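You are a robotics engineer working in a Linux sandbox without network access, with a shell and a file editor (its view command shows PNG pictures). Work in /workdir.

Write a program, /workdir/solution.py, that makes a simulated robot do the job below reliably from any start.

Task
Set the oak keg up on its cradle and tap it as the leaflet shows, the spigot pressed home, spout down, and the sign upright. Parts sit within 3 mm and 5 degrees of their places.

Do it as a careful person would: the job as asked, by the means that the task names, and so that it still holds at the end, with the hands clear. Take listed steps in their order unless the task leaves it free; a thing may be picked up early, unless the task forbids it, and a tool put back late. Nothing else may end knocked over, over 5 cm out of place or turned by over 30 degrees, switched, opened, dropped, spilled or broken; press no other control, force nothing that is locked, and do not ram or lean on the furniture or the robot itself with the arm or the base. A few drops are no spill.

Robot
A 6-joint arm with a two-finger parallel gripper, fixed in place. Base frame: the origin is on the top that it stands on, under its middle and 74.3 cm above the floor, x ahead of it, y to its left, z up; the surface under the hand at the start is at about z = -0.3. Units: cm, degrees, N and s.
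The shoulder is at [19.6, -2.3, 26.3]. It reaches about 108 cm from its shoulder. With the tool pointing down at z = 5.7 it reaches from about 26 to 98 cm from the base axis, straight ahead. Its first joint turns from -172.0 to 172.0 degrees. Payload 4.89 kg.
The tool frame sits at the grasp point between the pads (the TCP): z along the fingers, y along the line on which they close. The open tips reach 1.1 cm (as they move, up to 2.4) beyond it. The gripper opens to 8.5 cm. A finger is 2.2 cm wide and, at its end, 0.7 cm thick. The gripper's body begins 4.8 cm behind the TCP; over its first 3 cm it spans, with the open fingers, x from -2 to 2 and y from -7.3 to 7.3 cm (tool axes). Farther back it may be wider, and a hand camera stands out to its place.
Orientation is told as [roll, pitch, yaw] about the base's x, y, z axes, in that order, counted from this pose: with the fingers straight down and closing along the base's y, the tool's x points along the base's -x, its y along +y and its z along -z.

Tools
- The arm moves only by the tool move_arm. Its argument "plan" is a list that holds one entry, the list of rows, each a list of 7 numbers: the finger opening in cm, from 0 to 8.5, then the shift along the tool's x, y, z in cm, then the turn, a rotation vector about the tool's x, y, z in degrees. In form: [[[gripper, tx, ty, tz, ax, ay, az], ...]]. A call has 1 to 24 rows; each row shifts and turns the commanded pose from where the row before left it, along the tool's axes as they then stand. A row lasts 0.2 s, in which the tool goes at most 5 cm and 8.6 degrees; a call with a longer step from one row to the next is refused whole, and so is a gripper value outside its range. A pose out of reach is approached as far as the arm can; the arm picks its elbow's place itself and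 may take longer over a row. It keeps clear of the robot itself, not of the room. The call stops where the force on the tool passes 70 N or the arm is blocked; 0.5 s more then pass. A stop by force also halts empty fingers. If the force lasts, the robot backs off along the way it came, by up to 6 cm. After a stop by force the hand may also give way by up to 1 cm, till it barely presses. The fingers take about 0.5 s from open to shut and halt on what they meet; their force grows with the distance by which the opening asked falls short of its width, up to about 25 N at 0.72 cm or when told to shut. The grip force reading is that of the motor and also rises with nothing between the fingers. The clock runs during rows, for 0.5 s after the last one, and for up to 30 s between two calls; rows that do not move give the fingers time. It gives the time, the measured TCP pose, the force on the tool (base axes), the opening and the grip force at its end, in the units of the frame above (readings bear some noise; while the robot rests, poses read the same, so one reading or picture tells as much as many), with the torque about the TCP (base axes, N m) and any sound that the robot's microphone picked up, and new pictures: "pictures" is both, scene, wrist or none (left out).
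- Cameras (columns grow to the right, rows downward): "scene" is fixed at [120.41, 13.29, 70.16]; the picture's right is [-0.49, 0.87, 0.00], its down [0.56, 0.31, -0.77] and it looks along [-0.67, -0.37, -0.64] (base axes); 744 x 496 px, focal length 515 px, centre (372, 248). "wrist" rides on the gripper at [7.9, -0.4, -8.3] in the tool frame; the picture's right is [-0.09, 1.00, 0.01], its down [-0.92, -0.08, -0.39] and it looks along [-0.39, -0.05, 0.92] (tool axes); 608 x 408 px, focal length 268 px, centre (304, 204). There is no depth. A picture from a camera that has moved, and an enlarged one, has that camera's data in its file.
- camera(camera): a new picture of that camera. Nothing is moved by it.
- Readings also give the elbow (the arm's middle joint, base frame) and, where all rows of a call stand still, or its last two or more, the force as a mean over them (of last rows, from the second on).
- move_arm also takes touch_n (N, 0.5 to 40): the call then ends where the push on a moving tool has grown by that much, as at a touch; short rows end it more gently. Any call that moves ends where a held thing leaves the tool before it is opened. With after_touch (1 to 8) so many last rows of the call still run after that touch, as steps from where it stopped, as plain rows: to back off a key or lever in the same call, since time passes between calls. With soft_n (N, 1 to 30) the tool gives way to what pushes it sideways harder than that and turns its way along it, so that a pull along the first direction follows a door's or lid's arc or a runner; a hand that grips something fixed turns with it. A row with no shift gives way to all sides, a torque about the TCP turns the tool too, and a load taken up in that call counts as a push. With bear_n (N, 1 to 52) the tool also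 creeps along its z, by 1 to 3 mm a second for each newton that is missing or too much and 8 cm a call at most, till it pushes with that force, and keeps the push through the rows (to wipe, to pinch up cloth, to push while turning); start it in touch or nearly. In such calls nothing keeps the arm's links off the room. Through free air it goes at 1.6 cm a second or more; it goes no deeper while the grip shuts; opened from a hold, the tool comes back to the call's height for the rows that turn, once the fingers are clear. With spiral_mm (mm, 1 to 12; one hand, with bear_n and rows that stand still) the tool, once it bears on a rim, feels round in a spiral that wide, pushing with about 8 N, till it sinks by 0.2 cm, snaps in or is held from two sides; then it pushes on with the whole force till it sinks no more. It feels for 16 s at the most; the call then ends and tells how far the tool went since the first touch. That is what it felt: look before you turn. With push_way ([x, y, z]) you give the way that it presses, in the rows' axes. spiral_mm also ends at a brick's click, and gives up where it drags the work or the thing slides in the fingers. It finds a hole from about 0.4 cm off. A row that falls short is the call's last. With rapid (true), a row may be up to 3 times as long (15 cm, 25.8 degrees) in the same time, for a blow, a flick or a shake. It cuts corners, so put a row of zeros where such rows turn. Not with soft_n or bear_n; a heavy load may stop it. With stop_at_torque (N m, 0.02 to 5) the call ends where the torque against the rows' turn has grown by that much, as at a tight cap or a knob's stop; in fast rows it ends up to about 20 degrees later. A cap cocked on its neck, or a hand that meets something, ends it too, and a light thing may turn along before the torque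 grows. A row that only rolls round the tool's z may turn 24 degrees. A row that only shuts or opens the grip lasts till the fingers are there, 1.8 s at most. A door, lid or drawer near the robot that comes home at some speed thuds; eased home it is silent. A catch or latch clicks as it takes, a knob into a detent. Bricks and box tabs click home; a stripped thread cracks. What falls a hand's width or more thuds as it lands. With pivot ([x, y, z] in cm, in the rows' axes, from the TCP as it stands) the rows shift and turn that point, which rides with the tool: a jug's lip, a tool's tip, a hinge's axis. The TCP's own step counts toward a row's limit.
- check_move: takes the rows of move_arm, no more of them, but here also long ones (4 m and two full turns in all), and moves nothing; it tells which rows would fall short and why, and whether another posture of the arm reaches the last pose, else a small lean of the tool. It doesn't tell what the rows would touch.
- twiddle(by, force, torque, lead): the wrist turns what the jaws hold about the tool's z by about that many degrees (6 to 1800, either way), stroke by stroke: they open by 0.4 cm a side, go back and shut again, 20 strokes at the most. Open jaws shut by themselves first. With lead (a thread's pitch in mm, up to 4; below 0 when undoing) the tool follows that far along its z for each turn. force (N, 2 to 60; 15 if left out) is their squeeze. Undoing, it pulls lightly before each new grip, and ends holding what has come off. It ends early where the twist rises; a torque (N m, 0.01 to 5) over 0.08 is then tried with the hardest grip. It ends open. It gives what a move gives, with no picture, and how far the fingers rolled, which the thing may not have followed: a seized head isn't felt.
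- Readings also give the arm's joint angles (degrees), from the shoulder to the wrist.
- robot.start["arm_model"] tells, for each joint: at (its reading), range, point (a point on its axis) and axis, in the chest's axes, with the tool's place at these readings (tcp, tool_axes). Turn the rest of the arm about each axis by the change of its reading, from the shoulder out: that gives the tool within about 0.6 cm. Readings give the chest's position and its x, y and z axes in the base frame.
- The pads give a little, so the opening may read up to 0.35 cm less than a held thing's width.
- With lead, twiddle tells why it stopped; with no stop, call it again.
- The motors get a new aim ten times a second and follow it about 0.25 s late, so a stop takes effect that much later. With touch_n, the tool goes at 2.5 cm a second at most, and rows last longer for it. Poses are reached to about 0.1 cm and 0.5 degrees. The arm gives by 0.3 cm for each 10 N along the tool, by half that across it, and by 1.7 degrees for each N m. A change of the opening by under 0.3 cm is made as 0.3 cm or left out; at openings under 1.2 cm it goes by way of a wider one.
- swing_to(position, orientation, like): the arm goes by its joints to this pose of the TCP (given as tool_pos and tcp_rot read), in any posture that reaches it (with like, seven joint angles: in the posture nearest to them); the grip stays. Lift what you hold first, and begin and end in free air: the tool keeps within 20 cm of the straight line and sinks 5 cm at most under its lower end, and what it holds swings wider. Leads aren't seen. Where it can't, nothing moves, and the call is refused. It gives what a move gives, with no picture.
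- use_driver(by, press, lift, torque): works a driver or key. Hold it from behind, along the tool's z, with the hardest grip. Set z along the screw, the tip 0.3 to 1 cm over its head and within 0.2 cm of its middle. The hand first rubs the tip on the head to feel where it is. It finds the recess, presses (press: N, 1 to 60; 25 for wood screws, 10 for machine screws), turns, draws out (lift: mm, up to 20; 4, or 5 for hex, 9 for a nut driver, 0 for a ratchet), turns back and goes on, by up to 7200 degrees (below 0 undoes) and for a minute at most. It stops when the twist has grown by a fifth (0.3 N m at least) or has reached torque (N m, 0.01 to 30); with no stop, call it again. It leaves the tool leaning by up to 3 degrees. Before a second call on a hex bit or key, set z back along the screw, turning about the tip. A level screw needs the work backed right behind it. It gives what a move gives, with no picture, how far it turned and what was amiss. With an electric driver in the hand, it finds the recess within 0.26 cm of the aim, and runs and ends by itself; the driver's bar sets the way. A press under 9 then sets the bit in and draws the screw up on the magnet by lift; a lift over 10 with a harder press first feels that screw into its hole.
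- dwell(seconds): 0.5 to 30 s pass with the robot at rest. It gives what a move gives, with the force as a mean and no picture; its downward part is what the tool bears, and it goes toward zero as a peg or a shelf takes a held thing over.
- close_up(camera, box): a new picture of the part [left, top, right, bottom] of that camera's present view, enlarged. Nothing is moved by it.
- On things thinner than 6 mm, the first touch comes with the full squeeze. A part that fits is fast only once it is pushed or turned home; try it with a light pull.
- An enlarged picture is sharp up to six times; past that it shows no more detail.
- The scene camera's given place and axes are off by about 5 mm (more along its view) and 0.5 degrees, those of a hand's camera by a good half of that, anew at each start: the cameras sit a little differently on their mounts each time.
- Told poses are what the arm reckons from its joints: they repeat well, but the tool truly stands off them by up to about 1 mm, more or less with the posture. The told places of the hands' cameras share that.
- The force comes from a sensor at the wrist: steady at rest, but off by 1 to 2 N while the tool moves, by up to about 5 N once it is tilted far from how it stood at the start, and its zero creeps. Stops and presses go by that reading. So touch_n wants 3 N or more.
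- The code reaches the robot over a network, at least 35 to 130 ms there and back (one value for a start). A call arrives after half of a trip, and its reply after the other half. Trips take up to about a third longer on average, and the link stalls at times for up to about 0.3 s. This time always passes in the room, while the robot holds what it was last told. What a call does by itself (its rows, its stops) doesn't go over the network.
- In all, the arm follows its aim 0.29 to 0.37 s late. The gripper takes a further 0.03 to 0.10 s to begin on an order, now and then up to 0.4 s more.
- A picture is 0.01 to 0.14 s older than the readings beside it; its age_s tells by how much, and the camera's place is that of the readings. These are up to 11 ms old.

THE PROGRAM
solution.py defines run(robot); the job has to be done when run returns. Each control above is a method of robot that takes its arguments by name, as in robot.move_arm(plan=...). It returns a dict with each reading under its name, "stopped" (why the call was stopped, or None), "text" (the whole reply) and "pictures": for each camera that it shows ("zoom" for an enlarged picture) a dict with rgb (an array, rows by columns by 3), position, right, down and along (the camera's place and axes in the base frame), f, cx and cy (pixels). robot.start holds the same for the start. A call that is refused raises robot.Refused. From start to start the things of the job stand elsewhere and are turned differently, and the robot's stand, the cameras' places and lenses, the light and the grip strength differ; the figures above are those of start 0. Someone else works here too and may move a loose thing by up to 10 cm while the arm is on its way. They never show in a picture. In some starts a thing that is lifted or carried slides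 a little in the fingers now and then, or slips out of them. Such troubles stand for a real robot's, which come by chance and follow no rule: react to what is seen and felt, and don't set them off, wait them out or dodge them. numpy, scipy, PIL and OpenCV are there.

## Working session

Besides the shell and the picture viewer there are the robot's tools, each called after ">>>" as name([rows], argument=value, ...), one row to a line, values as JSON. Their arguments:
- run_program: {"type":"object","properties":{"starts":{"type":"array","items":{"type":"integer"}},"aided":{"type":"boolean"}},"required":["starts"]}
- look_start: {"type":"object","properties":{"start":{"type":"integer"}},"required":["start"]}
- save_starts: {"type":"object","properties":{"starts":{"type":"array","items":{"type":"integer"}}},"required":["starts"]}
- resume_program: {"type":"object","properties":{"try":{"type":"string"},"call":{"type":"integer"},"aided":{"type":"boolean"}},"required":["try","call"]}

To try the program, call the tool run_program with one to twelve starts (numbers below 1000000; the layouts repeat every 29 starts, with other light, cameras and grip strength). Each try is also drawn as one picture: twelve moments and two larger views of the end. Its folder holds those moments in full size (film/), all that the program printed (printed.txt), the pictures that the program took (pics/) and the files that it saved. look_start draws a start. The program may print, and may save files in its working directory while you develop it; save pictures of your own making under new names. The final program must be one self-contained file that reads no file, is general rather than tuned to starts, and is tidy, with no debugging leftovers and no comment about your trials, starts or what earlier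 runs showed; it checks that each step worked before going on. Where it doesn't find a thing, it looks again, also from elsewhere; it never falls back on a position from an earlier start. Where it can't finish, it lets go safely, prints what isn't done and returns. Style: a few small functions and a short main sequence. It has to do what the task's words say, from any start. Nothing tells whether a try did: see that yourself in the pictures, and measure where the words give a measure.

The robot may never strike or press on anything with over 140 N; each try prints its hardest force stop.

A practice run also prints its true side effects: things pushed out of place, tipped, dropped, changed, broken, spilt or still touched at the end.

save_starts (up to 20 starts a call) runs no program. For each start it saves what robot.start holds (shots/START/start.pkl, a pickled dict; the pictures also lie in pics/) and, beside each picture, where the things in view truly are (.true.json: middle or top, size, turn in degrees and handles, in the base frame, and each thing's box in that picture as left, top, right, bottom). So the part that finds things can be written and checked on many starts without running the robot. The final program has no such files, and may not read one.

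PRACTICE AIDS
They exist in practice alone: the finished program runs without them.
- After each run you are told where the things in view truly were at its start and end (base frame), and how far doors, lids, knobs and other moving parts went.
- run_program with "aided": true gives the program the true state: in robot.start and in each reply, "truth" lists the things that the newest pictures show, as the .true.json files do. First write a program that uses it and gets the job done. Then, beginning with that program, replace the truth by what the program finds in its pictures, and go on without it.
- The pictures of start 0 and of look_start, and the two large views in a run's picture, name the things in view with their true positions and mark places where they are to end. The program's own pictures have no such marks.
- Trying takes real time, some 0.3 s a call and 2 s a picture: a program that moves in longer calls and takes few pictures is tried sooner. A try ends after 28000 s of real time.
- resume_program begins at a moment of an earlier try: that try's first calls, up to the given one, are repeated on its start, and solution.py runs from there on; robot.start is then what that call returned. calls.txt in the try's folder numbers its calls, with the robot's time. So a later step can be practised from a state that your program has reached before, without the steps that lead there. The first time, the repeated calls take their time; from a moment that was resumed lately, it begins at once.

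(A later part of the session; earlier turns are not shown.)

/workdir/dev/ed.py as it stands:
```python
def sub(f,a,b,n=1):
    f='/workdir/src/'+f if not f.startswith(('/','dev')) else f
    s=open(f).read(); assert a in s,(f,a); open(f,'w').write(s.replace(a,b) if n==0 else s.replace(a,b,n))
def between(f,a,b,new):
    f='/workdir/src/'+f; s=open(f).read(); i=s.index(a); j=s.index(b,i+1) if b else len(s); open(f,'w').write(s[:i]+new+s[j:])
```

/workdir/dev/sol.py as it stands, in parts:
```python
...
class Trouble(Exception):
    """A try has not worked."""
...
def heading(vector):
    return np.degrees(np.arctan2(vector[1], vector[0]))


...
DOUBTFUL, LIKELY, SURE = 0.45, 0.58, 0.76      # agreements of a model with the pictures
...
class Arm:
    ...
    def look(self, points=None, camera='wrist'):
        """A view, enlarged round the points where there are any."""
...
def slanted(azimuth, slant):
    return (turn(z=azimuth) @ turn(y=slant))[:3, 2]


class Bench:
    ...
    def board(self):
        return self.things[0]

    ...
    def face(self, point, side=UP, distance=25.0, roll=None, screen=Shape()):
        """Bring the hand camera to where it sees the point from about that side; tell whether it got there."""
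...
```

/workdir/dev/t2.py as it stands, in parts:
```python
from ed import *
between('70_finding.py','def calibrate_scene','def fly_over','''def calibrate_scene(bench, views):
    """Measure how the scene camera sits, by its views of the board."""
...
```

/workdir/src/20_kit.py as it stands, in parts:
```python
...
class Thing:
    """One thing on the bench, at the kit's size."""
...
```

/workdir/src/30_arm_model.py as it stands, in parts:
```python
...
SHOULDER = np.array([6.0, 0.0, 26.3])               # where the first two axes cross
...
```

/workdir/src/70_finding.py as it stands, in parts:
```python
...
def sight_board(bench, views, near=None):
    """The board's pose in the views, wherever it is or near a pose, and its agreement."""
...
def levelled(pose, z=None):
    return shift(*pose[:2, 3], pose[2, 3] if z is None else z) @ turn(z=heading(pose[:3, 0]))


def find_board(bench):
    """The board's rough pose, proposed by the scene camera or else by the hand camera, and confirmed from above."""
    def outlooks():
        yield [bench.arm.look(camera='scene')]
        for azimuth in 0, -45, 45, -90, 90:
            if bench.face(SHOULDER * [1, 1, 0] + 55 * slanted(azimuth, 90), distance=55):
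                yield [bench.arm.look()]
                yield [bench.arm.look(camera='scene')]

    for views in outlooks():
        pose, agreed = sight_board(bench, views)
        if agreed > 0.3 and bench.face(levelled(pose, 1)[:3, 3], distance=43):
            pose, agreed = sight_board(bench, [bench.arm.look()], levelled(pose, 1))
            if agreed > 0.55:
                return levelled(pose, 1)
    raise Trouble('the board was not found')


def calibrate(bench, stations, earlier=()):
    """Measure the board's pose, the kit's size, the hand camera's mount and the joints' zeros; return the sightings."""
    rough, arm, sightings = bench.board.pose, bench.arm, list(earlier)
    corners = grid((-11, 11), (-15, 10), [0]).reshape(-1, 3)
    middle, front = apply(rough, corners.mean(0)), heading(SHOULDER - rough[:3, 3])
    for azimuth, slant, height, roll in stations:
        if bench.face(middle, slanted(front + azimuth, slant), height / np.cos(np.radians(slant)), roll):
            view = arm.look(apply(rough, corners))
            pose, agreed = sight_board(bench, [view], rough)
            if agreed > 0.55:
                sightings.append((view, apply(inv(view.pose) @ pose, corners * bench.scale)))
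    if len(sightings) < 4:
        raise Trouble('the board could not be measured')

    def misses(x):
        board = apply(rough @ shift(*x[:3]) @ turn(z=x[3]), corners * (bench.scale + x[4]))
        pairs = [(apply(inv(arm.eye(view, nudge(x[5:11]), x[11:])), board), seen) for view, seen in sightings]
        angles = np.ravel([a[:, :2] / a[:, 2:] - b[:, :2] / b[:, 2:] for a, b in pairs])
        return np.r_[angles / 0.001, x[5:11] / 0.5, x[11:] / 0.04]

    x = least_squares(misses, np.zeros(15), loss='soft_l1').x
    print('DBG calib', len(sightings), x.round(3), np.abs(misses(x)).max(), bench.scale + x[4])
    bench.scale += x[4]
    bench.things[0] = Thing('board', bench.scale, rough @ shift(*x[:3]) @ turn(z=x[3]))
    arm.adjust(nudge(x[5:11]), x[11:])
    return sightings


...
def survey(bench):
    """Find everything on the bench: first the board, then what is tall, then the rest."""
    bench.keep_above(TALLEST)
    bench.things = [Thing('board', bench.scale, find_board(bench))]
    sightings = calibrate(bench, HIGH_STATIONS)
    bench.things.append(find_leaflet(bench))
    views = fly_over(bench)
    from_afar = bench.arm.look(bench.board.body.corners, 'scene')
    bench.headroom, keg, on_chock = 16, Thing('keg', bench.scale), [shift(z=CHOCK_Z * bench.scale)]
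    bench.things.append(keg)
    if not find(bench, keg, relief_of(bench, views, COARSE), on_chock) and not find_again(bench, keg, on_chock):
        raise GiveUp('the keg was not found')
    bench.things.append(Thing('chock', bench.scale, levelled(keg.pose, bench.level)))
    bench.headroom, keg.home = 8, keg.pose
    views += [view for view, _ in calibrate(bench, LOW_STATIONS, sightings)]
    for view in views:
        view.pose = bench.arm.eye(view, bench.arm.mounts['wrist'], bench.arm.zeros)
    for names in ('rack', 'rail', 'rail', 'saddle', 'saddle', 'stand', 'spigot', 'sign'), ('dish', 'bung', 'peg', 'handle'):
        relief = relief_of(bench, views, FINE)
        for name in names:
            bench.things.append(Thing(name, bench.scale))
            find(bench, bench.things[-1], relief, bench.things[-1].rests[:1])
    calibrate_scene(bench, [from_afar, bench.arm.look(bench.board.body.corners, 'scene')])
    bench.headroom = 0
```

```bash
cd /workdir && cat src/60_bench.py && cat src/90_main.py
```

```text
# ---------------------------------------------------------------- knowing the bench

UP = np.array([0.0, 0.0, 1.0])
RESTING = [0.3, 0.3, 0.1, 1, 1, 4]          # spreads for a thing on a known level surface,
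FREE = [0.3, 0.3, 0.3, 3, 3, 3]             # for one that may lie any way,
UNMOVED = [0.2, 0.2, 0.03, 0.3, 0.3, 2]     # for one that has been measured,
FITTED = [0.1, 0.1, 0.05, 1, 1, 1]          # for one that sits in its place,
IN_HAND = [0.1, 0.04, 0.1, 0.7, 2, 0.7]     # and, in the axes of the tool, for one between the pads
TIGHT = 20                                  # the push beyond which a fit counts as tight
HOVER = 2.2                                 # how far before its place a carried thing halts
TALLEST = 27                                # the height of the leaflet on its easel
BENCH_HALF, WALL_Y = (64, 42), 39           # the bench round the board, and where the wall's sills begin


def slanted(azimuth, slant):
    return (turn(z=azimuth) @ turn(y=slant))[:3, 2]


class Bench:
    """Where everything is, and moves of the arm among it."""

    def __init__(self, robot):
        self.arm = Arm(robot)
        self.things, self.held, self.held_width = [], None, 0
        self.hold, self.hold_agreed = None, 1       # the held thing's pose in the tool frame, and how well it was last seen so
        self.scale = 0.965          # the kit's size against its models
        self.scene_doubt = 1.0      # how far off the scene camera's views may be
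        self.headroom = 0           # how tall the things may be that are not yet found
        self.barred = []            # tool poses that the arm has failed to get to

    @property
    def board(self):
        return self.things[0]

    @property
    def top(self):
        """The frame on the bench's top under the board."""
        return self.on_board(z=-BOARD_THICKNESS)

    @property
    def level(self):
        return self.board.pose[2, 3] - BOARD_THICKNESS * self.scale if self.things else 0

    def on_board(self, x=0.0, y=0.0, z=0.0):
        return self.board.pose @ scaled(shift(x, y, z), self.scale)

    def spot(self, pose, *how):
        """The place for a thing at a fixed pose, reached from above."""
        return Place(self.board, inv(self.board.pose) @ pose, *how)

    def named(self, name):
        return [thing for thing in self.things if thing.name == name]

    def holder_seats(self, thing):
        """The thing's pose in its holder, or that of a holder under the thing that comes in it."""
        pairs = [(one, holder, scaled(KINDS[one.name].holder[1], self.scale))
                 for one in self.things for holder in self.things if holder.name in KINDS[one.name].holder[:1]]
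        return ([holder.pose @ seat for one, holder, seat in pairs if one is thing and holder.known]
                + [one.pose @ inv(seat) for one, holder, seat in pairs if holder is thing and one.known])

    def riders(self, base):
        """The things that are fitted on a part, and those on them."""
        on_it = [thing for thing in self.things if thing.fitted and thing.place.base is base and base.grips]
        return [one for thing in on_it for one in [thing] + self.riders(thing)]

    def over_board(self, thing):
        return self.board.body.gap(thing.body.corners * [1, 1, 0] + self.board.middle * UP, 1) < 0

    def unsunk(self, thing, pose):
        """The pose, raised where the pictures make the thing seem sunk into the bench or the board."""
        floors = np.array([self.level, self.board.pose[2, 3]] if self.over_board(thing) else [self.level])
        depths = floors - apply(pose, thing.shape.corners)[:, 2].min()
        return shift(z=depths[depths < 0.5].max(initial=0)) @ pose

    def loose(self):
        return [thing for thing in self.things if thing.grips and thing.known and not thing.fitted]

    def bodies(self, *but):
        """The things that stand about; one that is missed counts where it was till it has been sought."""
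        but += self.held, *self.riders(self.held)
        there = [thing for thing in self.things if thing.pose is not None and not thing.sought and thing not in but]
        return sum((thing.body for thing in there), MOUNTING)

    def obstacles(self, *but):
        top = block((-200, 200), (-200, 200), (-10, self.headroom))
        if not self.things:
            return MOUNTING + top
        return self.bodies(*but) + (top + block((-200, 200), (WALL_Y, 200), (0, 150))).moved(self.top)

    def room(self):
        """A function that tells the clearance of the robot and of what it holds; low over the bench it counts less."""
        obstacles = self.obstacles()
        load = apply(self.hold, self.held.shape.skin) if self.held else np.array([[0, 0, 2.0]])
        opening = self.arm.width if self.held else max(self.arm.width, self.arm.opening)
        return lambda joints: min(clearance(joints, opening, obstacles, load),
                                  1.2 + 0.18 * (apply(tool_at(joints), load)[:, 2].min() - self.level))

    def travel(self, tool, posture=1, tries=3):
        """Go to a tool pose by a clear way, halting where the wrist has to have turned over; tell whether it got there."""
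        arm = self.arm
        turning = posture * arm.joints[4] < 0
        for way in itertools.islice(routes(arm.joints, joints_for(tool, posture), self.room()), 5):
            poses = [tool_at(joints) for joints in way if not turning or posture * joints[4] < 20]
            if arm.allows(poses):
                stopped = arm.follow(poses)
                self.check_hold()
                if stopped:
                    raise Trouble(f'the arm was stopped: {stopped}')
                return not turning or tries > 0 and self.travel(tool, posture, tries - 1)
        return False

    def approach(self, posture, before, tool, after):
        """Travel to the pose before a tool pose; that is barred unless the arm can go on through it."""
        if self.travel(before, posture) and self.arm.allows([tool, after]):
            return True
        self.barred.append(tool)
        return False

    def bars(self, tool):
        return any(norm(offset(barred, tool) / [3, 3, 3, 15, 15, 15]) < 1 for barred in self.barred[-8:])

    def keep_above(self, headroom):
        """Rise over things up to that height, wherever they may be, and stay there from now on."""
        rise = self.level + headroom + 6 - self.arm.aim[2, 3]
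        if rise > 0 and not self.travel(shift(z=rise) @ self.arm.aim):
            self.face(55 * slanted(heading(self.arm.aim[:3, 3]), 90), distance=headroom + 18)
        self.headroom = headroom

    def lose_held(self):
        """Count the held thing as lost under the hand: where it was taken, in its place, or on the bench."""
        thing, self.held = self.held, None
        held = self.arm.tool @ self.hold
        ends = [thing.pose, thing.place.goal] if thing.tries else [thing.pose]
        under = [pose for pose in ends if norm((held - pose)[:2, 3]) < 2]
        fall = (under + [shift(*held[:2, 3], self.level) @ thing.rests[0]])[0] @ inv(thing.pose)
        for one in self.riders(thing) + [thing]:
            one.pose, one.known, one.fitted = fall @ one.pose, False, False

    def check_hold(self):
        """Notice when the fingers have closed further than the held thing lets them."""
        thing = self.held
        if thing and self.arm.width < self.held_width - 0.45:
            self.lose_held()
            raise Trouble(f'the {thing.name} has slipped out')

    def face(self, point, side=UP, distance=25.0, roll=None, screen=Shape()):
        """Bring the hand camera to where it sees the point from about that side; tell whether it got there."""
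        now, options = self.arm.joints, []
        leans = [(0, 0)] + [(azimuth, lean) for lean in (18, 36, 54) for azimuth in range(0, 360, 30)]
        for (azimuth, lean), yaw, aside in itertools.product(leans, range(0, 360, 30), (4, 20)):
            tool = turn(*np.cross(UP, slanted(azimuth, 90)) * lean) @ turn(z=yaw) @ DOWN
            sight = (tool @ turn(y=-aside))[:3, 2]
            for far in (1, 1.3) if angle(-sight, side) < 45 else ():
                pose = shift(*(point - far * distance * sight - apply(tool, self.arm.lens[:3, 3]))) @ tool
                joints = joints_for(pose)
                if leeway(joints).min() > 0:
                    cost = angle(-sight, side) + 0.15 * lean + 50 * (far - 1) + 0.08 * np.abs(joints - now).sum()
                    options.append((cost + (0 if roll is None else 0.4 * abs(joints[5] - roll)), pose))
        room = self.room()
        poses = (pose for _, pose in sorted(options, key=lambda option: option[0])
                 if not screen.hides((pose @ self.arm.lens)[:3, 3], point[None])[0] and room(joints_for(pose)) > 2)
        return any(self.travel(pose) for pose in itertools.islice(poses, 8))


# ---------------------------------------------------------------- the job

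# The leaflet's steps: part, what it goes on, its seat there, how far it enters, the push, the way in.
STEPS = [('rail', 'board', shift(-RAIL_X, 0, -SLOT_DEPTH) @ turn(z=90), SLOT_DEPTH, 10),
         ('rail', 'board', shift(RAIL_X, 0, -SLOT_DEPTH) @ turn(z=90), SLOT_DEPTH, 10),
         ('saddle', 'board', shift(0, SADDLE_Y, SADDLE_Z), 1.4, 10),
         ('saddle', 'board', shift(0, -SADDLE_Y, SADDLE_Z), 1.4, 10),
         ('dish', 'board', shift(0, TAP_Y, -SLOT_DEPTH), SLOT_DEPTH, 8),
         ('keg', 'board', shift(z=KEG_Z), 1.5, 0),
         ('spigot', 'keg', shift(0, HEAD_Y - 3.95, TAP_Z), 1.9, 15, (0, 1, 0), TAP_HOLE),
         ('handle', 'spigot', shift(z=-0.47), 1.7, 1.3),
         ('bung', 'keg', shift(z=NECK_TOP - 1), 1.0, 30),
         ('peg', 'bung', shift(z=1.0), 1.6, 25),
         ('sign', 'board', shift(*SIGN_AT, -SLOT_DEPTH), SLOT_DEPTH, 8)]


def assign_places(bench):
    """The parts in the leaflet's order, each with its place."""
    parts = []
    for name, base, seat, entry, *how in STEPS:
        parts.append(next(thing for thing in bench.named(name) if thing not in parts))
        parts[-1].place = Place(bench.named(base)[0], scaled(seat, bench.scale), entry * bench.scale, *how)
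    return parts


def sits(part):
    """Whether a part is in its place. Its seat holds it there, so once it has been seen home only a clear miss counts."""
    if part.fitted and part.name != 'keg':
        limits = 0.4, 0.55, 6
    elif part.place.push > TIGHT and not part.pressed:      # a further press sets a tight part home and straight
        limits = 0.13, 0.4, 2.2
    else:
        limits = (0.22, 0.4, 4) if part.tries < 3 else (0.3, 0.5, 5)
    return part.known and part.place.base.pose is not None and np.less(part.place.miss(part), limits).all()


def recover(bench):
    """Put down what is still in the hand, and find what is lost."""
    free_hand(bench)
    for thing in bench.things:
        thing.sought = not thing.known and (thing.sought or not find_again(bench, thing, thing.rests, rounds=1))


def advance(bench, part):
    """Bring a part nearer to being fitted, or move a thing that is in its way."""
    place = part.place
    if not part.known and not find_again(bench, part, part.rests):
        raise GiveUp(f'the {part.name} was not found')
    part.sought = False
    if place.push > TIGHT and place.miss(part)[1] < place.entry - 0.15:
        return press_home(bench, part)
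    others = [thing for thing in bench.loose() if thing is not part]
    near = [thing for thing in others if thing.body.gap(np.array([part.middle, place.goal[:3, 3]]), 9) < 9]
    for thing in [thing for thing in others if bench.over_board(thing) and not thing.tries] + [part] + near:
        if move(bench, thing, [place] if thing is part else stops(bench, thing)):
            return None
    raise GiveUp(f'no grip takes the {part.name} to its place')


def assemble(bench, parts):
    """Work at the first part that does not sit in its place, till all do."""
    for _ in range(50):
        try:
            recover(bench)
            for part in parts:
                part.fitted = sits(part)
            part = next((part for part in parts if not part.fitted), None)
            if part is None:
                return
            part.tries += 1
            if part.tries > 12:
                raise GiveUp(f'the {part.name} could not be fitted')
            advance(bench, part)
        except Trouble as trouble:
            print(trouble)


def review(bench):
    """Look once more at all that lies open to view; the cradle is as right as the keg on it."""
    keg, dish, spigot, handle, bung, peg = (bench.named(name)[0] for name in 'keg dish spigot handle bung peg'.split())
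    inspect(bench, keg, [bung, peg])
    inspect(bench, handle, [spigot, dish])


def insist(step, bench):
    """Repeat a step, a few times at most, till it meets no trouble."""
    for _ in range(3):
        try:
            return step(bench)
        except Trouble as trouble:
            print(trouble)
    raise GiveUp('the trouble does not end')


def run(robot):
    bench = Bench(robot)
    try:
        insist(survey, bench)
        parts = assign_places(bench)
        assemble(bench, parts)
        insist(review, bench)
        assemble(bench, parts)
    except (GiveUp, robot.Refused) as reason:
        print(reason)
    with suppress(Trouble, robot.Refused):
        free_hand(bench)
        bench.keep_above(TALLEST)
    for part in bench.things: part.place and part.known and print('DBG final', part.name, np.round(part.place.miss(part), 2), part.known)
    undone = Counter(step[0] for step in STEPS) - Counter(thing.name for thing in bench.things if thing.fitted)
    print('Not fitted: ' + ', '.join(undone.elements()) if undone else 'The keg is set up and tapped.')
```

```bash
cd /workdir && cat src/30_arm_model.py && cat src/50_arm.py
```

```text
# ---------------------------------------------------------------- the robot's build

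DOWN = turn(y=180)                                  # the tool at roll, pitch and yaw 0
SHOULDER = np.array([6.0, 0.0, 26.3])               # where the first two axes cross
UPPER_ARM, FOREARM, WRIST_SIDE, WRIST_LENGTH, HAND_LENGTH = 42.5, 39.2, 13.4, 10.0, 24.18
HAND_CAMERA = (7.9, 0, -8.3)
JOINT_LIMITS = np.array([[-165, 165], [-90, 108], [7, 158.8], [-44, 268], [15, 155], [-171, 171]])
EXITS = [(0, 0, 0), (0, 0, 5), (0, 0, 10), (0, 0, 17), (0, 0, 26),         # how a swing may begin: outward, aside, up
         (8, 0, 8), (-8, 0, 8), (14, 0, 20), (-14, 0, 20), (12, 0, 2), (0, -10, 0), (0, 10, 0), (5, -10, 5)]
DETOURS = (-30, -50, -70, -90, -50, -120), (30, 10, 10, 60, 50, 120)       # how far the joints may stray in mid-swing


def tip_reach(opening):
    """How far the finger tips stand out beyond the TCP."""
    return np.sqrt(5.75 ** 2 - (opening / 2 - 0.57) ** 2) - 3.3


@lru_cache(maxsize=None)
def hand_shape(opening):
    """The gripper and its camera in the tool frame; the two pads come first."""
    half, tip = opening / 2, tip_reach(opening)

    def link(width, *corners):
        return Shape([np.array([(x, y, z) for y, z in corners for x in (-width, width)])])

    pad = block((-1.1, 1.1), (half, half + 0.75), (tip - 3.75, tip))
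    finger = (block((-0.75, 0.75), (half + 0.7, half + 1.4), (tip - 3.8, tip - 0.5))
              + block((-1.4, 1.4), (half + 0.1, half + 1.5), (tip - 5.2, tip - 3.75))
              + link(1.9, (half + 0.15, tip - 4.4), (half + 1.4, tip - 4.9), (2.0, -8.2), (0.7, -7.6))
              + link(0.8, (half + 1.4, tip - 3.8), (half + 3.2, tip - 4.4), (5.9 + 0.35 * half, tip - 8.8),
                     (5.6 + 0.25 * half, tip - 10.2), (3.0, -9.0)))
    body = (link(1.8, (-1.8, -4.8), (1.8, -4.8), (4.2, -8), (-4.2, -8), (4, -10), (-4, -10))
            + Shape(lathe((3.9, -20), (3.9, -10)).solids)
            + block((-5.5, -3), (-1.8, 1.8), (-12.1, -8.2))
            + block((3.5, 10.3), (-2.3, 2.3), (-12.4, -7.9)))
    return pad + pad.moved(turn(z=180)) + finger + finger.moved(turn(z=180)) + body


MOUNTING = (block((-13.2, 15.3), (-21.8, 13.2), (6.5, 10.3)) + Shape(lathe((10, -1.5), (10, 7)).solids)
            + block((-11.5, -5.5), (-20, -14), (10, 120)))          # the robot's plate, its foot and its pole
TRUNK = Shape(lathe((7.5, 10), (7.5, 33)).solids).moved(shift(*SHOULDER[:2]))


def tool_at(joints):
    swing, upper, elbow, bend, side, roll = joints
    wrist = turn(z=swing) @ turn(y=upper) @ shift(z=UPPER_ARM) @ turn(y=elbow) @ shift(0, WRIST_SIDE, FOREARM)
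    return (shift(*SHOULDER) @ wrist @ turn(y=-bend) @ shift(WRIST_LENGTH) @ turn(x=90 - side) @ DOWN
            @ turn(z=roll) @ shift(z=HAND_LENGTH))


def drift(joints, zeros):
    """How the tool stands off its told pose, in its own axes, when the four middle joints are off by the zeros."""
    return inv(tool_at(joints)) @ tool_at(joints + np.r_[0, zeros, 0])


def joints_for(tool, posture=1):
    """The joint angles, elbow up, for a tool pose; in posture -1 the wrist is turned over."""
    wrist = tool[:3, 3] - HAND_LENGTH * tool[:3, 2] - SHOULDER
    out = np.hypot(*wrist[:2])
    if out < WRIST_SIDE + 1:
        return np.zeros(6)
    swing = heading(wrist) - np.degrees(np.arcsin(WRIST_SIDE / out))
    axes = turn(z=-swing) @ tool @ DOWN
    pitch = np.arctan2(axes[0, 2], axes[2, 2]) + np.pi * (posture < 0)
    side, roll = posture * np.arccos(np.clip(-axes[1, 2], -1, 1)), np.arctan2(-posture * axes[1, 0], posture * axes[1, 1])
    x, z = np.sqrt(out ** 2 - WRIST_SIDE ** 2) - WRIST_LENGTH * np.cos(pitch), wrist[2] + WRIST_LENGTH * np.sin(pitch)
    elbow = np.arccos(np.clip((x * x + z * z - UPPER_ARM ** 2 - FOREARM ** 2) / (2 * UPPER_ARM * FOREARM), -1, 1))
    upper = np.arctan2(x, z) - np.arctan2(FOREARM * np.sin(elbow), UPPER_ARM + FOREARM * np.cos(elbow))
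    bend = (upper + elbow - pitch + 1.2) % (2 * np.pi) - 1.2
    return np.array([swing, *np.degrees([upper, elbow, bend, side, roll])])


def leeway(joints):
    """How far each joint keeps from its limits; below 0 for a pose out of reach."""
    joints = np.r_[joints[:4], abs(joints[4]), joints[5]]
    return np.minimum(joints - JOINT_LIMITS[:, 0], JOINT_LIMITS[:, 1] - joints)


def link_points(joints):
    """Points along the middle of the upper arm, of the forearm and of the wrist."""
    shoulder = shift(*SHOULDER) @ turn(z=joints[0]) @ turn(y=joints[1])
    elbow = shoulder @ shift(z=UPPER_ARM) @ turn(y=joints[2])
    wrist = elbow @ shift(z=FOREARM) @ turn(y=-joints[3])
    bends = [(0, y, 0) for y in (-3, 0, 4, 8)] + [(x, WRIST_SIDE, 0) for x in (-3, 0, 3, 6)]
    return (apply(shoulder, np.linspace([0, 13.8, 0], [0, 13.8, UPPER_ARM], 12)),
            apply(elbow, np.linspace([0, 0.7, 0], [0, 0.7, FOREARM], 12)),
            np.r_[apply(wrist, bends), apply(tool_at(joints), [(0, 0, z) for z in (-27, -24.5, -22)])])


def arm_shape(joints):
    """The arm's links, roughly."""
    cube = grid(*[(-4.5, 4.5)] * 3).reshape(-1, 1, 3)
    return sum((Shape([(points + cube).reshape(-1, 3)]) for points in link_points(joints)), TRUNK)


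def clearance(joints, opening, obstacles, load=None, most=3.0):
    """How far the robot, and the points of a load in its tool frame, keep from the obstacles; below 0 out of reach."""
    tool = tool_at(joints)
    hand = apply(tool, hand_shape(round(opening, 1)).skin)
    points = hand if load is None else np.r_[hand, apply(tool, load)]
    upper_arm, forearm, wrist = link_points(joints)
    ahead = apply(turn(z=-joints[0]), apply(tool, [0, 0, -HAND_LENGTH]) - SHOULDER)[0]      # of the first joint's axis

    def apart(a, b):
        return norm(a[:, None] - b, axis=2).min()

    return min(obstacles.gap(points, most), obstacles.gap(np.r_[forearm, wrist], most + 5) - 5,
               MOUNTING.gap(upper_arm, most + 6) - 6, TRUNK.gap(points, most), TRUNK.gap(wrist, most + 5) - 5,
               apart(upper_arm, points[::20]) - 8, apart(upper_arm, wrist) - 10, ahead - 5.5,
               2.5 * (apart(forearm, points[::20]) - 4.5), 2 + 0.6 * np.delete(leeway(joints), 4).min())


def straight(a, b, step=3.0, turn_step=6.0):
    """Poses along the straight way from a to b, without a."""
    way = offset(a, b)
    count = int(max(norm(way[:3]) / step, norm(way[3:]) / turn_step)) + 1
    return [a @ nudge(way * i / count) for i in range(1, count + 1)]


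def swung(first, last):
    """Joint angles that turn evenly from the first to the last, starting and ending gently."""
    coarse = [tool_at(joints) for joints in np.linspace(first, last, 9)]
    steps = np.array([offset(p, q) for p, q in zip(coarse, coarse[1:])])
    count = int(8 * max(norm(steps[:, :3], axis=1).max() / 4.2, norm(steps[:, 3:], axis=1).max() / 7.5)) + 1
    shares = np.cumsum([0.33, 0.67] + [1] * max(count - 2, 0) + [0.67, 0.33])
    return [first + (last - first) * share / shares[-1] for share in shares]


def halfway(first, last):
    """The joint angles between two others, with the wrist square unless it turns over."""
    middle = (first + last) / 2
    middle[4] = 45 * (np.sign(first[4]) + np.sign(last[4]))
    return middle


def routes(first, last, room):
    """Ways from the first joint angles to the last, first those on which room(joints) stays most ample."""
    ends = [(tool_at(joints)[:3, 3], max(room(joints), least) - 0.1) for joints, least in ((first, -1), (last, -0.1))]

    def clear(way):
        return all(room(joints) >= min(ample, *(need + 0.15 * norm(tool_at(joints)[:3, 3] - end) for end, need in ends))
                   for joints in way)

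    def frees(way):
        return clear(way[-1:]) and np.diff([room(joints) for joints in [first] + way]).min() > -0.05

    def exits(joints):
        pose = tool_at(joints)
        outward = turn(z=heading(pose[:3, 3] - SHOULDER))
        ways = [(up + 1.5 * np.hypot(out, aside), straight(pose, shift(*apply(outward, [out, aside, up])) @ pose))
                for out, aside, up in EXITS]
        ways = [(cost, [joints_for(one, np.sign(joints[4])) for one in poses]) for cost, poses in ways]
        return [(cost, way) for cost, way in ways if clear(way) or joints is first and frees(way)]

    count = 400 if first[4] * last[4] > 0 else 1200         # turning the wrist over leaves few ways
    detours = np.random.default_rng(0).uniform(*DETOURS, (count, 6)) * np.linspace(0.4, 1, count)[:, None]
    for ample in 2.5, 1.2, 0.5:
        pairs = sorted(itertools.product(exits(first), exits(last)), key=lambda pair: pair[0][0] + pair[1][0])
        for ((_, out), (_, back)), detour in zip(itertools.cycle(pairs), [None] * len(pairs) + list(detours)):
            by = [] if detour is None else [halfway(out[-1], back[-1]) + detour]
            if clear(by):
                swing = [joints for a, b in itertools.pairwise([out[-1], *by, back[-1]]) for joints in swung(a, b)]
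                if clear(swing[::5]) and clear(swing):
                    yield out + out[-1:] + swing + back[-1:] + back[::-1] + [last]


# ---------------------------------------------------------------- the robot

LONGEST_ROW = 4.99, 8.59        # the shift and the turn that one row may have


class Arm:
    """The robot's controls, in poses of the base frame."""

    def __init__(self, robot):
        self.robot, self.reading = robot, robot.start
        self.first = {name: View(picture, self.told_joints) for name, picture in robot.start['pictures'].items()}
        self.mounts = {name: np.eye(4) for name in self.first}          # how the cameras sit off their told poses
        self.zeros = np.zeros(4)                                        # and the joints off their told angles
        self.aim, self.opening, self.heard = self.tool, 8.5, ''
        self.lens = inv(self.tool) @ self.first['wrist'].told

    @property
    def told_joints(self):
        return np.delete(self.reading['joint angles'], 2)

    @property
    def drift(self):
        return drift(self.told_joints, self.zeros)

    @property
    def tool(self):
        roll, pitch, yaw = self.reading['tcp_rot']
        return shift(*self.reading['tool_pos']) @ turn(z=yaw) @ turn(y=pitch) @ turn(x=roll) @ DOWN @ self.drift

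    @property
    def joints(self):
        return joints_for(self.aim, 1 if self.told_joints[4] > 0 else -1)

    @property
    def width(self):
        return float(np.clip(self.reading['width'], 0, 8.5))

    @property
    def force(self):
        return np.array(self.reading.get('mean force', self.reading['wrist_force']))

    def follow(self, poses, **options):
        """Go through the poses; tell why the robot stopped, if it did."""
        for first in range(0, len(poses), 24):
            way = self.told_way(poses[first:first + 24])
            if len(straight(*way[:2], *LONGEST_ROW)) > 1:
                return 'it fell short of its way'
            self.reading = self.robot.move_arm(plan=self.plan(way), **options)
            self.heard += str(self.reading.get('heard', ''))
            way, tool = way @ self.drift, self.tool
            self.aim = way[-1]
            if self.reading['stopped']:
                passed = [pose for a, b in zip(way, way[1:]) for pose in [a] + straight(a, b, 0.04, 0.3)]
                self.aim = min(passed, key=lambda pose: norm((pose - tool) * [5, 5, 5, 1]))
            miss = offset(self.aim, tool)
            if 'bear_n' in options or norm(self.force) < 7 and (norm(miss[:3]) > 0.35 or norm(miss[3:]) > 1.5):
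                self.aim = tool
            elif norm(self.force) < 7 and norm((way[0] - way[-1])[:3, 3]) > 3:
                self.aim = self.aim @ nudge(0.3 * miss)
            if self.reading['stopped']:
                break
        return self.reading['stopped']

    def told_way(self, poses):
        """The way from the present aim through the poses, as the robot reckons them."""
        return np.array([self.aim, *poses]) @ inv(self.drift)

    def plan(self, way):
        return [[[float(self.opening), *offset(a, b).tolist()] for a, b in zip(way, way[1:])]]

    def slide_to(self, pose, step=3.0, **options):
        return self.follow(straight(self.aim, pose, step), **options)

    def settle_at(self, pose):
        """Come as near to a pose close by as the arm's smallest steps allow."""
        for _ in range(3):
            miss = (offset(self.tool, pose).reshape(2, 3) @ self.tool[:3, :3].T)
            miss *= np.abs(miss) > [[0.065], [0.3]]
            if miss.any():
                self.follow([self.aim @ nudge(0.7 * (miss @ self.tool[:3, :3]).ravel())])

    def feel(self, *steps):
        """Make small steps, rest, and tell the force."""
        poses = [shift(*way) @ self.aim for way in np.cumsum([np.zeros(3), *steps], axis=0)]
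        self.follow(poses[1:] + poses[-1:] * 6)
        return self.force

    def set_opening(self, opening):
        self.opening = float(np.clip(opening, 0, 8.5))
        self.follow([self.aim])

    def allows(self, poses):
        """Whether the robot would go through the poses without meeting itself."""
        way = self.told_way(poses[::-1][::len(poses) // 24 + 1][::-1])
        return 'would fall short' not in self.robot.check_move(plan=self.plan(way))

    def adjust(self, mount, zeros):
        """Take up a measurement of how the hand camera sits and of the joints' zeros."""
        told_aim = self.aim @ inv(self.drift)
        self.mounts['wrist'], self.zeros = mount, zeros
        self.aim = told_aim @ self.drift

    def eye(self, view, mount, zeros):
        """Where the hand camera stood for a view."""
        return view.told @ inv(self.lens) @ drift(view.joints, zeros) @ self.lens @ mount

    def view(self, picture, camera='wrist'):
        hand, mount = hand_shape(round(self.width, 1)).moved(self.tool), self.mounts[camera]
        view = View(picture, self.told_joints, hand if camera == 'wrist' else hand + arm_shape(self.joints))
        view.pose = self.eye(view, mount, self.zeros) if camera == 'wrist' else view.told @ mount
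        return view

    def look(self, points=None, camera='wrist'):
        """A view, enlarged round the points where there are any."""
        if points is not None:
            whole = self.first[camera]
            pose = (self.tool @ self.lens if camera == 'wrist' else whole.told) @ self.mounts[camera]
            pixels = np.clip(whole.project(apply(whole.told @ inv(pose), points)), 0, whole.size)
            half = whole.size * np.clip(0.6 * ((np.ptp(pixels, axis=0) + 10) / whole.size).max(), 1 / 12, 1 / 2)
            middle = np.clip((pixels.min(0) + pixels.max(0)) / 2, half, whole.size - half)
            if half[0] < 0.45 * whole.size[0]:
                box = np.r_[middle - half, middle + half].round().astype(int).tolist()
                return self.view(self.robot.close_up(camera=camera, box=box)['pictures']['zoom'], camera)
        return self.view(self.robot.camera(camera=camera)['pictures'][camera], camera)
```

```bash
cd /workdir && cat dev/start_test.py; cat dev/st.py; cat dev/ed.py; cat build.sh; ls shots | wc -l; ls dev tmp | head -150
```

```text
# kinematic test of the first moves from saved and made-up start poses
from st import *
import os,time
class R: pass
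path=[]
def follow(s,poses,**o): s.aim=poses[-1]; path.extend(poses)
Arm.follow=follow; Arm.allows=lambda s,p:True
def go(b,point):
    path.clear(); t=time.process_time(); p0=b.arm.aim[:3,3].copy(); b.keep_above(TALLEST); z=b.arm.aim[2,3]
    low=max([norm((p[:3,3]-p0)[:2]) for p in path if p[2,3]<30],default=0)
    return z,low,b.face(point,distance=43),time.process_time()-t
P=[]; bad=0; boards={}
for n in sorted(int(s) for s in os.listdir('/workdir/shots') if s.isdigit()):
    if n<2000: continue
    r=R(); r.start=pickle.load(open(f'/workdir/shots/{n}/start.pkl','rb')); b=Bench(r); P.append(r.start['tool_pos'])
    tm=terms(b.arm.joints,8.5,MOUNTING)
    pose,agreed=sight_board(b,[b.arm.view(r.start['pictures']['scene'],'scene')])
    boards.setdefault(n%29,[]).append((*pose[:2,3].round().astype(int).tolist(),round(float(agreed),2)))
    z,low,ok,t=go(b,levelled(pose,1)[:3,3])
    if tm or not ok or z<32.9 or low>1 or agreed<0.5: print(n,r.start['tool_pos'],tm,round(agreed,2),round(z),round(low),ok,round(t,1))
print(len(P),np.min(P,0),np.max(P,0),'least reach',norm(np.array(P)[:,:2]-[6,0],axis=1).min())
print({k:v for k,v in boards.items() if np.ptp(np.array(v)[:,:2],axis=0).max()>5})
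for reach in 32,40,50,60:
  for az in -85,-90,-95,-100,-105:
    r.start['tool_pos']=[*(reach*slanted(az,90)+SHOULDER)[:2],24]; b=Bench(r); tm=terms(b.arm.joints,8.5,MOUNTING)
    if tm and min(tm.values())>-4:
        z,low,ok,t=go(b,np.array([28,-52,1.])); print(reach,az,tm,round(z),round(low),ok,round(t,1))
# helpers: load a state dump with the current sol classes
import pickle, sys, glob, numpy as np
sys.path.insert(0,'/workdir/dev')
import sol
from sol import *
from replay import *
np.set_printoptions(precision=2,suppress=True,linewidth=200)
class U(pickle.Unpickler):
    def find_class(s,m,n):
        if hasattr(sol,n) and not m.startswith(('numpy','builtins')): return getattr(sol,n)
        return super().find_class(m,n)
def state(pat):
    b=state0(pat); b.__dict__.setdefault('barred',[]); return b
def state0(pat):
    f=sorted(glob.glob('/workdir/runs/'+pat))[-1]; return U(open(f,'rb')).load()
def terms(joints,opening,obstacles,most=9):
    tool=tool_at(joints); points=apply(tool,hand_shape(round(opening,1)).skin); upper_arm,forearm,wrist=link_points(joints)
    apart=lambda a,b: norm(a[:,None]-b,axis=2).min()
    d=dict(lee=leeway(joints).min(),hand=obstacles.gap(points,most),arm=obstacles.gap(np.r_[forearm,wrist],most+5)-5,mount=MOUNTING.gap(upper_arm,most+6)-6,tr=TRUNK.gap(points,most),trw=TRUNK.gap(wrist,most+5)-5,uh=apart(upper_arm,points[::20])-8,uw=apart(upper_arm,wrist)-10,fh=apart(forearm,points[::20])-4.5)
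    return {k:round(float(v),2) for k,v in d.items() if v<2.5}
def views_of(b,calls,n0,n1,base=0):
    V=[]
    for n in range(base+1,n1+1):
        nm,kw,r=calls[n-base-1]
        if nm=='move_arm': b.arm.reading=r
        if n>=n0 and r['pictures'] and kw.get('camera')=='wrist': V.append(b.arm.view(list(decode(r)['pictures'].values())[0]))
    return V

def draw(view,shape,poses,screen=Shape(),half=None,size=400):
    c=view.project(apply(poses[0],shape.middle)); h=(half or shape.radius*1.3)*view.focal/norm(view.pose[:3,3]-apply(poses[0],shape.middle)); k=size/(2*h)
    im=cv2.warpAffine(view.rgb,np.array([[k,0,k*(h-c[0]+.5)-.5],[0,k,k*(h-c[1]+.5)-.5]]),(size,size),flags=cv2.INTER_CUBIC)
    for pose,col in zip(poses,[(0,255,255),(255,0,255),(255,255,0)]):
        for u in view.project(apply(pose,visible_edges(shape,view,pose,screen)[:,:3])): cv2.circle(im,tuple((((u-c+h)*k-.5)*16).astype(int).tolist()),12,col,-1,cv2.LINE_AA,4)
    return im
def sub(f,a,b,n=1):
    f='/workdir/src/'+f if not f.startswith(('/','dev')) else f
    s=open(f).read(); assert a in s,(f,a); open(f,'w').write(s.replace(a,b) if n==0 else s.replace(a,b,n))
def between(f,a,b,new):
    f='/workdir/src/'+f; s=open(f).read(); i=s.index(a); j=s.index(b,i+1) if b else len(s); open(f,'w').write(s[:i]+new+s[j:])
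#!/bin/bash
# build.sh: dev build with recorder;  build.sh final: clean build
cd /workdir; cat src/*.py > dev/sol.py
if [ "$1" = final ]; then grep -v "print('DBG" dev/sol.py > solution.py; else cat dev/sol.py dev/tail_rec.py > solution.py; fi
python3 -c "import ast;ast.parse(open('/workdir/solution.py').read())"
83
dev:
base0.py
bench_drops.py
bench_leaf.py
bench_routes.py
bench_scene.py
bench_survey.py
bias.py
c12.pkl
calls.py
cfg.json
chk.py
chk2.py
chk3.py
crop.py
draw.py
e1.py
e2.py
e3.py
e4.py
e5.py
e6.py
e7.py
e8.py
e9.py
ed.py
jams.py
m1.pkl
m12.pkl
m12b.pkl
meas.py
mkdrops.py
mont.py
nogrip.py
p1.py
p_drops.py
p_feel.py
p_kegs.py
p_leaf.py
p_slips.py
p_unfit.py
pics.py
plan_all.py
plan_falls.py
plot.py
replay.py
rerun.py
scene_err.py
slides.py
sol.py
sol_old.py
st.py
start_test.py
steps.py
surv.py
t1.py
t2.py
t3.py
t4.py
t5.py
t6.py
t7.py
t8.py
t9.py
tail_rec.py
to_spigot.py
track.py
unused.py
util.py
xp_head.py

tmp:
021_start10_spigot.pkl
021_start1_spigot.pkl
30_old.py
S.pkl
S2.pkl
a.png
b.png
b419.pkl
before.txt
c1.py
c2.py
c3.py
c4.py
c5.py
c6.py
c7.py
cal.pkl
chk.pkl
col.py
d.py
drops
e.py
e1.py
e2.py
e3.py
final_v1.py
h.py
h3.py
k.py
near.py
o1
o1.txt
o2
o2.txt
old
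p1.txt
p2.txt
p_k.py
pa_new.txt
pa_old.txt
q.py
q1.py
q10.py
q2.py
q3.py
q4.py
q5.py
q6.py
q7.py
q8.py
q9.py
r18.py
rail25.png
sight
solved.pkl
src_before_zeros
t1.py
t10.py
t2.py
t3.py
t4.py
t5.py
t6.py
t7.py
t8.py
t9.py
tum.py
x.py
y.py
```

```bash
cd /workdir && cp -r src tmp/src_before_outlook && cat > tmp/e_fb.py <<'EOF'
from ed import *
between('70_finding.py','def find_board(bench):','def calibrate(bench, stations','''def outlooks(bench):
    """Views by both cameras: from where the arm is, then with the hand drawn in near the base, looking out all round."""
    here = heading(bench.arm.aim[:3, 3] - SHOULDER)
    for azimuth in [None, here] + sorted(range(-90, 91, 45), key=lambda other: abs(other - here)):
        if azimuth is None or bench.face(SHOULDER * [1, 1, 0] + 55 * slanted(azimuth, 90), slanted(azimuth, -25), 55):
            yield from (bench.arm.look(camera=camera) for camera in ('scene', 'wrist'))


def find_board(bench):
    """Find the board roughly: one view proposes its pose, and another from above confirms it."""
    bench.things = []
    for view in outlooks(bench):
        pose, agreed = sight_board(bench, [view])
        if agreed > LIKELY:
            bench.things = [Thing('board', bench.scale, levelled(pose, 1))]
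            if bench.face(bench.board.pose[:3, 3], distance=43):
                pose, agreed = sight_board(bench, [bench.arm.look()], bench.board.pose)
                if agreed > 0.55:
                    bench.board.pose = levelled(pose, 1)
                    return
            bench.things = []
    raise Trouble('the board was not found')


''')
sub('70_finding.py',"    bench.things = [Thing('board', bench.scale, find_board(bench))]\n","    find_board(bench)\n")
EOF
./P tmp/e_fb.py && ./build.sh && grep -n "LIKELY\b.*=\|DOUBTFUL.*=" src/*.py | head -3; sed -n '/^class Thing/,/^class Place/p' src/20_kit.py; cat shots/2926/pics/*scene.true.json | head -c 900; ls shots | tr '\n' ' '
```

```text
src/40_vision.py:3:DOUBTFUL, LIKELY, SURE = 0.45, 0.58, 0.76      # agreements of a model with the pictures
src/80_handling.py:23:    if agreed < DOUBTFUL or norm(apply(pose - planned, thing.shape.corners), axis=1).max() > 0.5:
class Thing:
    """One thing on the bench, at the kit's size."""

    def __init__(self, name, scale, pose=None):
        kind = KINDS[name]
        self.name, self.pose, self.repeat = name, pose, kind.repeat
        self.known = pose is not None
        self.home, self.place = None, None          # its pose in its holder, and where it is to go
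        self.fitted, self.pressed, self.sought, self.tries = False, False, False, 0
        self.views, self.looks, self.lettering = [], 0, None
        self.shape = kind.shape.moved(scale=scale)
        self.grips = [Grip(scaled(grip.frame, scale), grip.width * scale, grip.depth * scale, grip.cost)
                      for grip in kind.grips]
        self.floors = [z * scale for z in kind.floors]
        self.spins = np.array([turn(z=yaw) for yaw in range(0, 360, self.repeat or 15)])
        self.rests = [self.resting(turn(*fall)) for fall in ((0, 0, 0), *kind.falls)]

    @property
    def body(self):
        return self.shape.moved(self.pose)

    @property
    def middle(self):
        return apply(self.pose, self.shape.middle)

    def resting(self, attitude):
        """Its pose in this attitude on a floor, with its middle over the origin."""
        x, y, _ = apply(attitude, self.shape.middle)
        return shift(-x, -y, -apply(attitude, self.shape.corners)[:, 2].min()) @ attitude

    def likenesses(self, pose):
        """The poses in which it looks as in this one; those of a round thing begin with its y axis level."""
        return pose @ turn(z=0 if self.repeat else heading(pose[2])) @ self.spins

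    def likeness(self, pose, near):
        """The one of them that is nearest to another pose."""
        yaw = heading((inv(pose) @ near)[:3, 0])
        return pose @ turn(z=round(yaw / self.repeat) * self.repeat if self.repeat else yaw)


@dataclass
class Place:
{"time_s": 0.0, "things": [{"name": "cradle rail", "centre": [33.3, -17.0, 1.2], "size": [16.4, 1.4, 3.9], "yaw": 78.0, "tilt": 0, "foot_top_z": [-0.7, 3.1], "box": [391, 297, 424, 350]}, {"name": "cradle saddle", "centre": [19.9, -18.3, 1.9], "size": [12.7, 1.4, 5.3], "yaw": 129.0, "tilt": 0, "foot_top_z": [-0.7, 4.5], "box": [472, 341, 487, 358]}, {"name": "cradle rail", "centre": [17.4, -29.3, 1.2], "size": [16.4, 1.4, 3.9], "yaw": 17.0, "tilt": 0, "foot_top_z": [-0.7, 3.1], "box": [490, 281, 535, 291]}, {"name": "cradle saddle", "centre": [7.5, -58.6, 1.9], "size": [12.7, 1.4, 5.3], "yaw": -22.0, "tilt": 0, "foot_top_z": [-0.7, 4.5], "box": [544, 159, 598, 203]}, {"name": "small oak keg", "centre": [72.1, -33.2, 7.0], "size": [11.4, 14.0, 15.9], "yaw": 176.0, "tilt": 92, "foot_top_z": [-0.2, 14.3], "box": [242, 150, 305, 219]}, {"name": "spigot handle", "centre": [33.7, -37.2, 1.2], 0 1 10 11 12 13 14 15 16 17 18 19 2 2047 2900 2901 2902 2903 2904 2905 2906 2907 2908 2909 2910 2911 2912 2913 2914 2915 2916 2917 2918 2919 2920 2921 2922 2923 2924 2925 2926 2927 2928 2930 2932 2935 2937 2940 2946 2950 2954 2956 2959 2961 2964 2966 2969 2975 2979 2983 2985 2988 2990 2993 2995 2998 3 3004 3008 3012 3014 3022 3024 3033 3037 39 4 47 5 6 7 8 9 
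```

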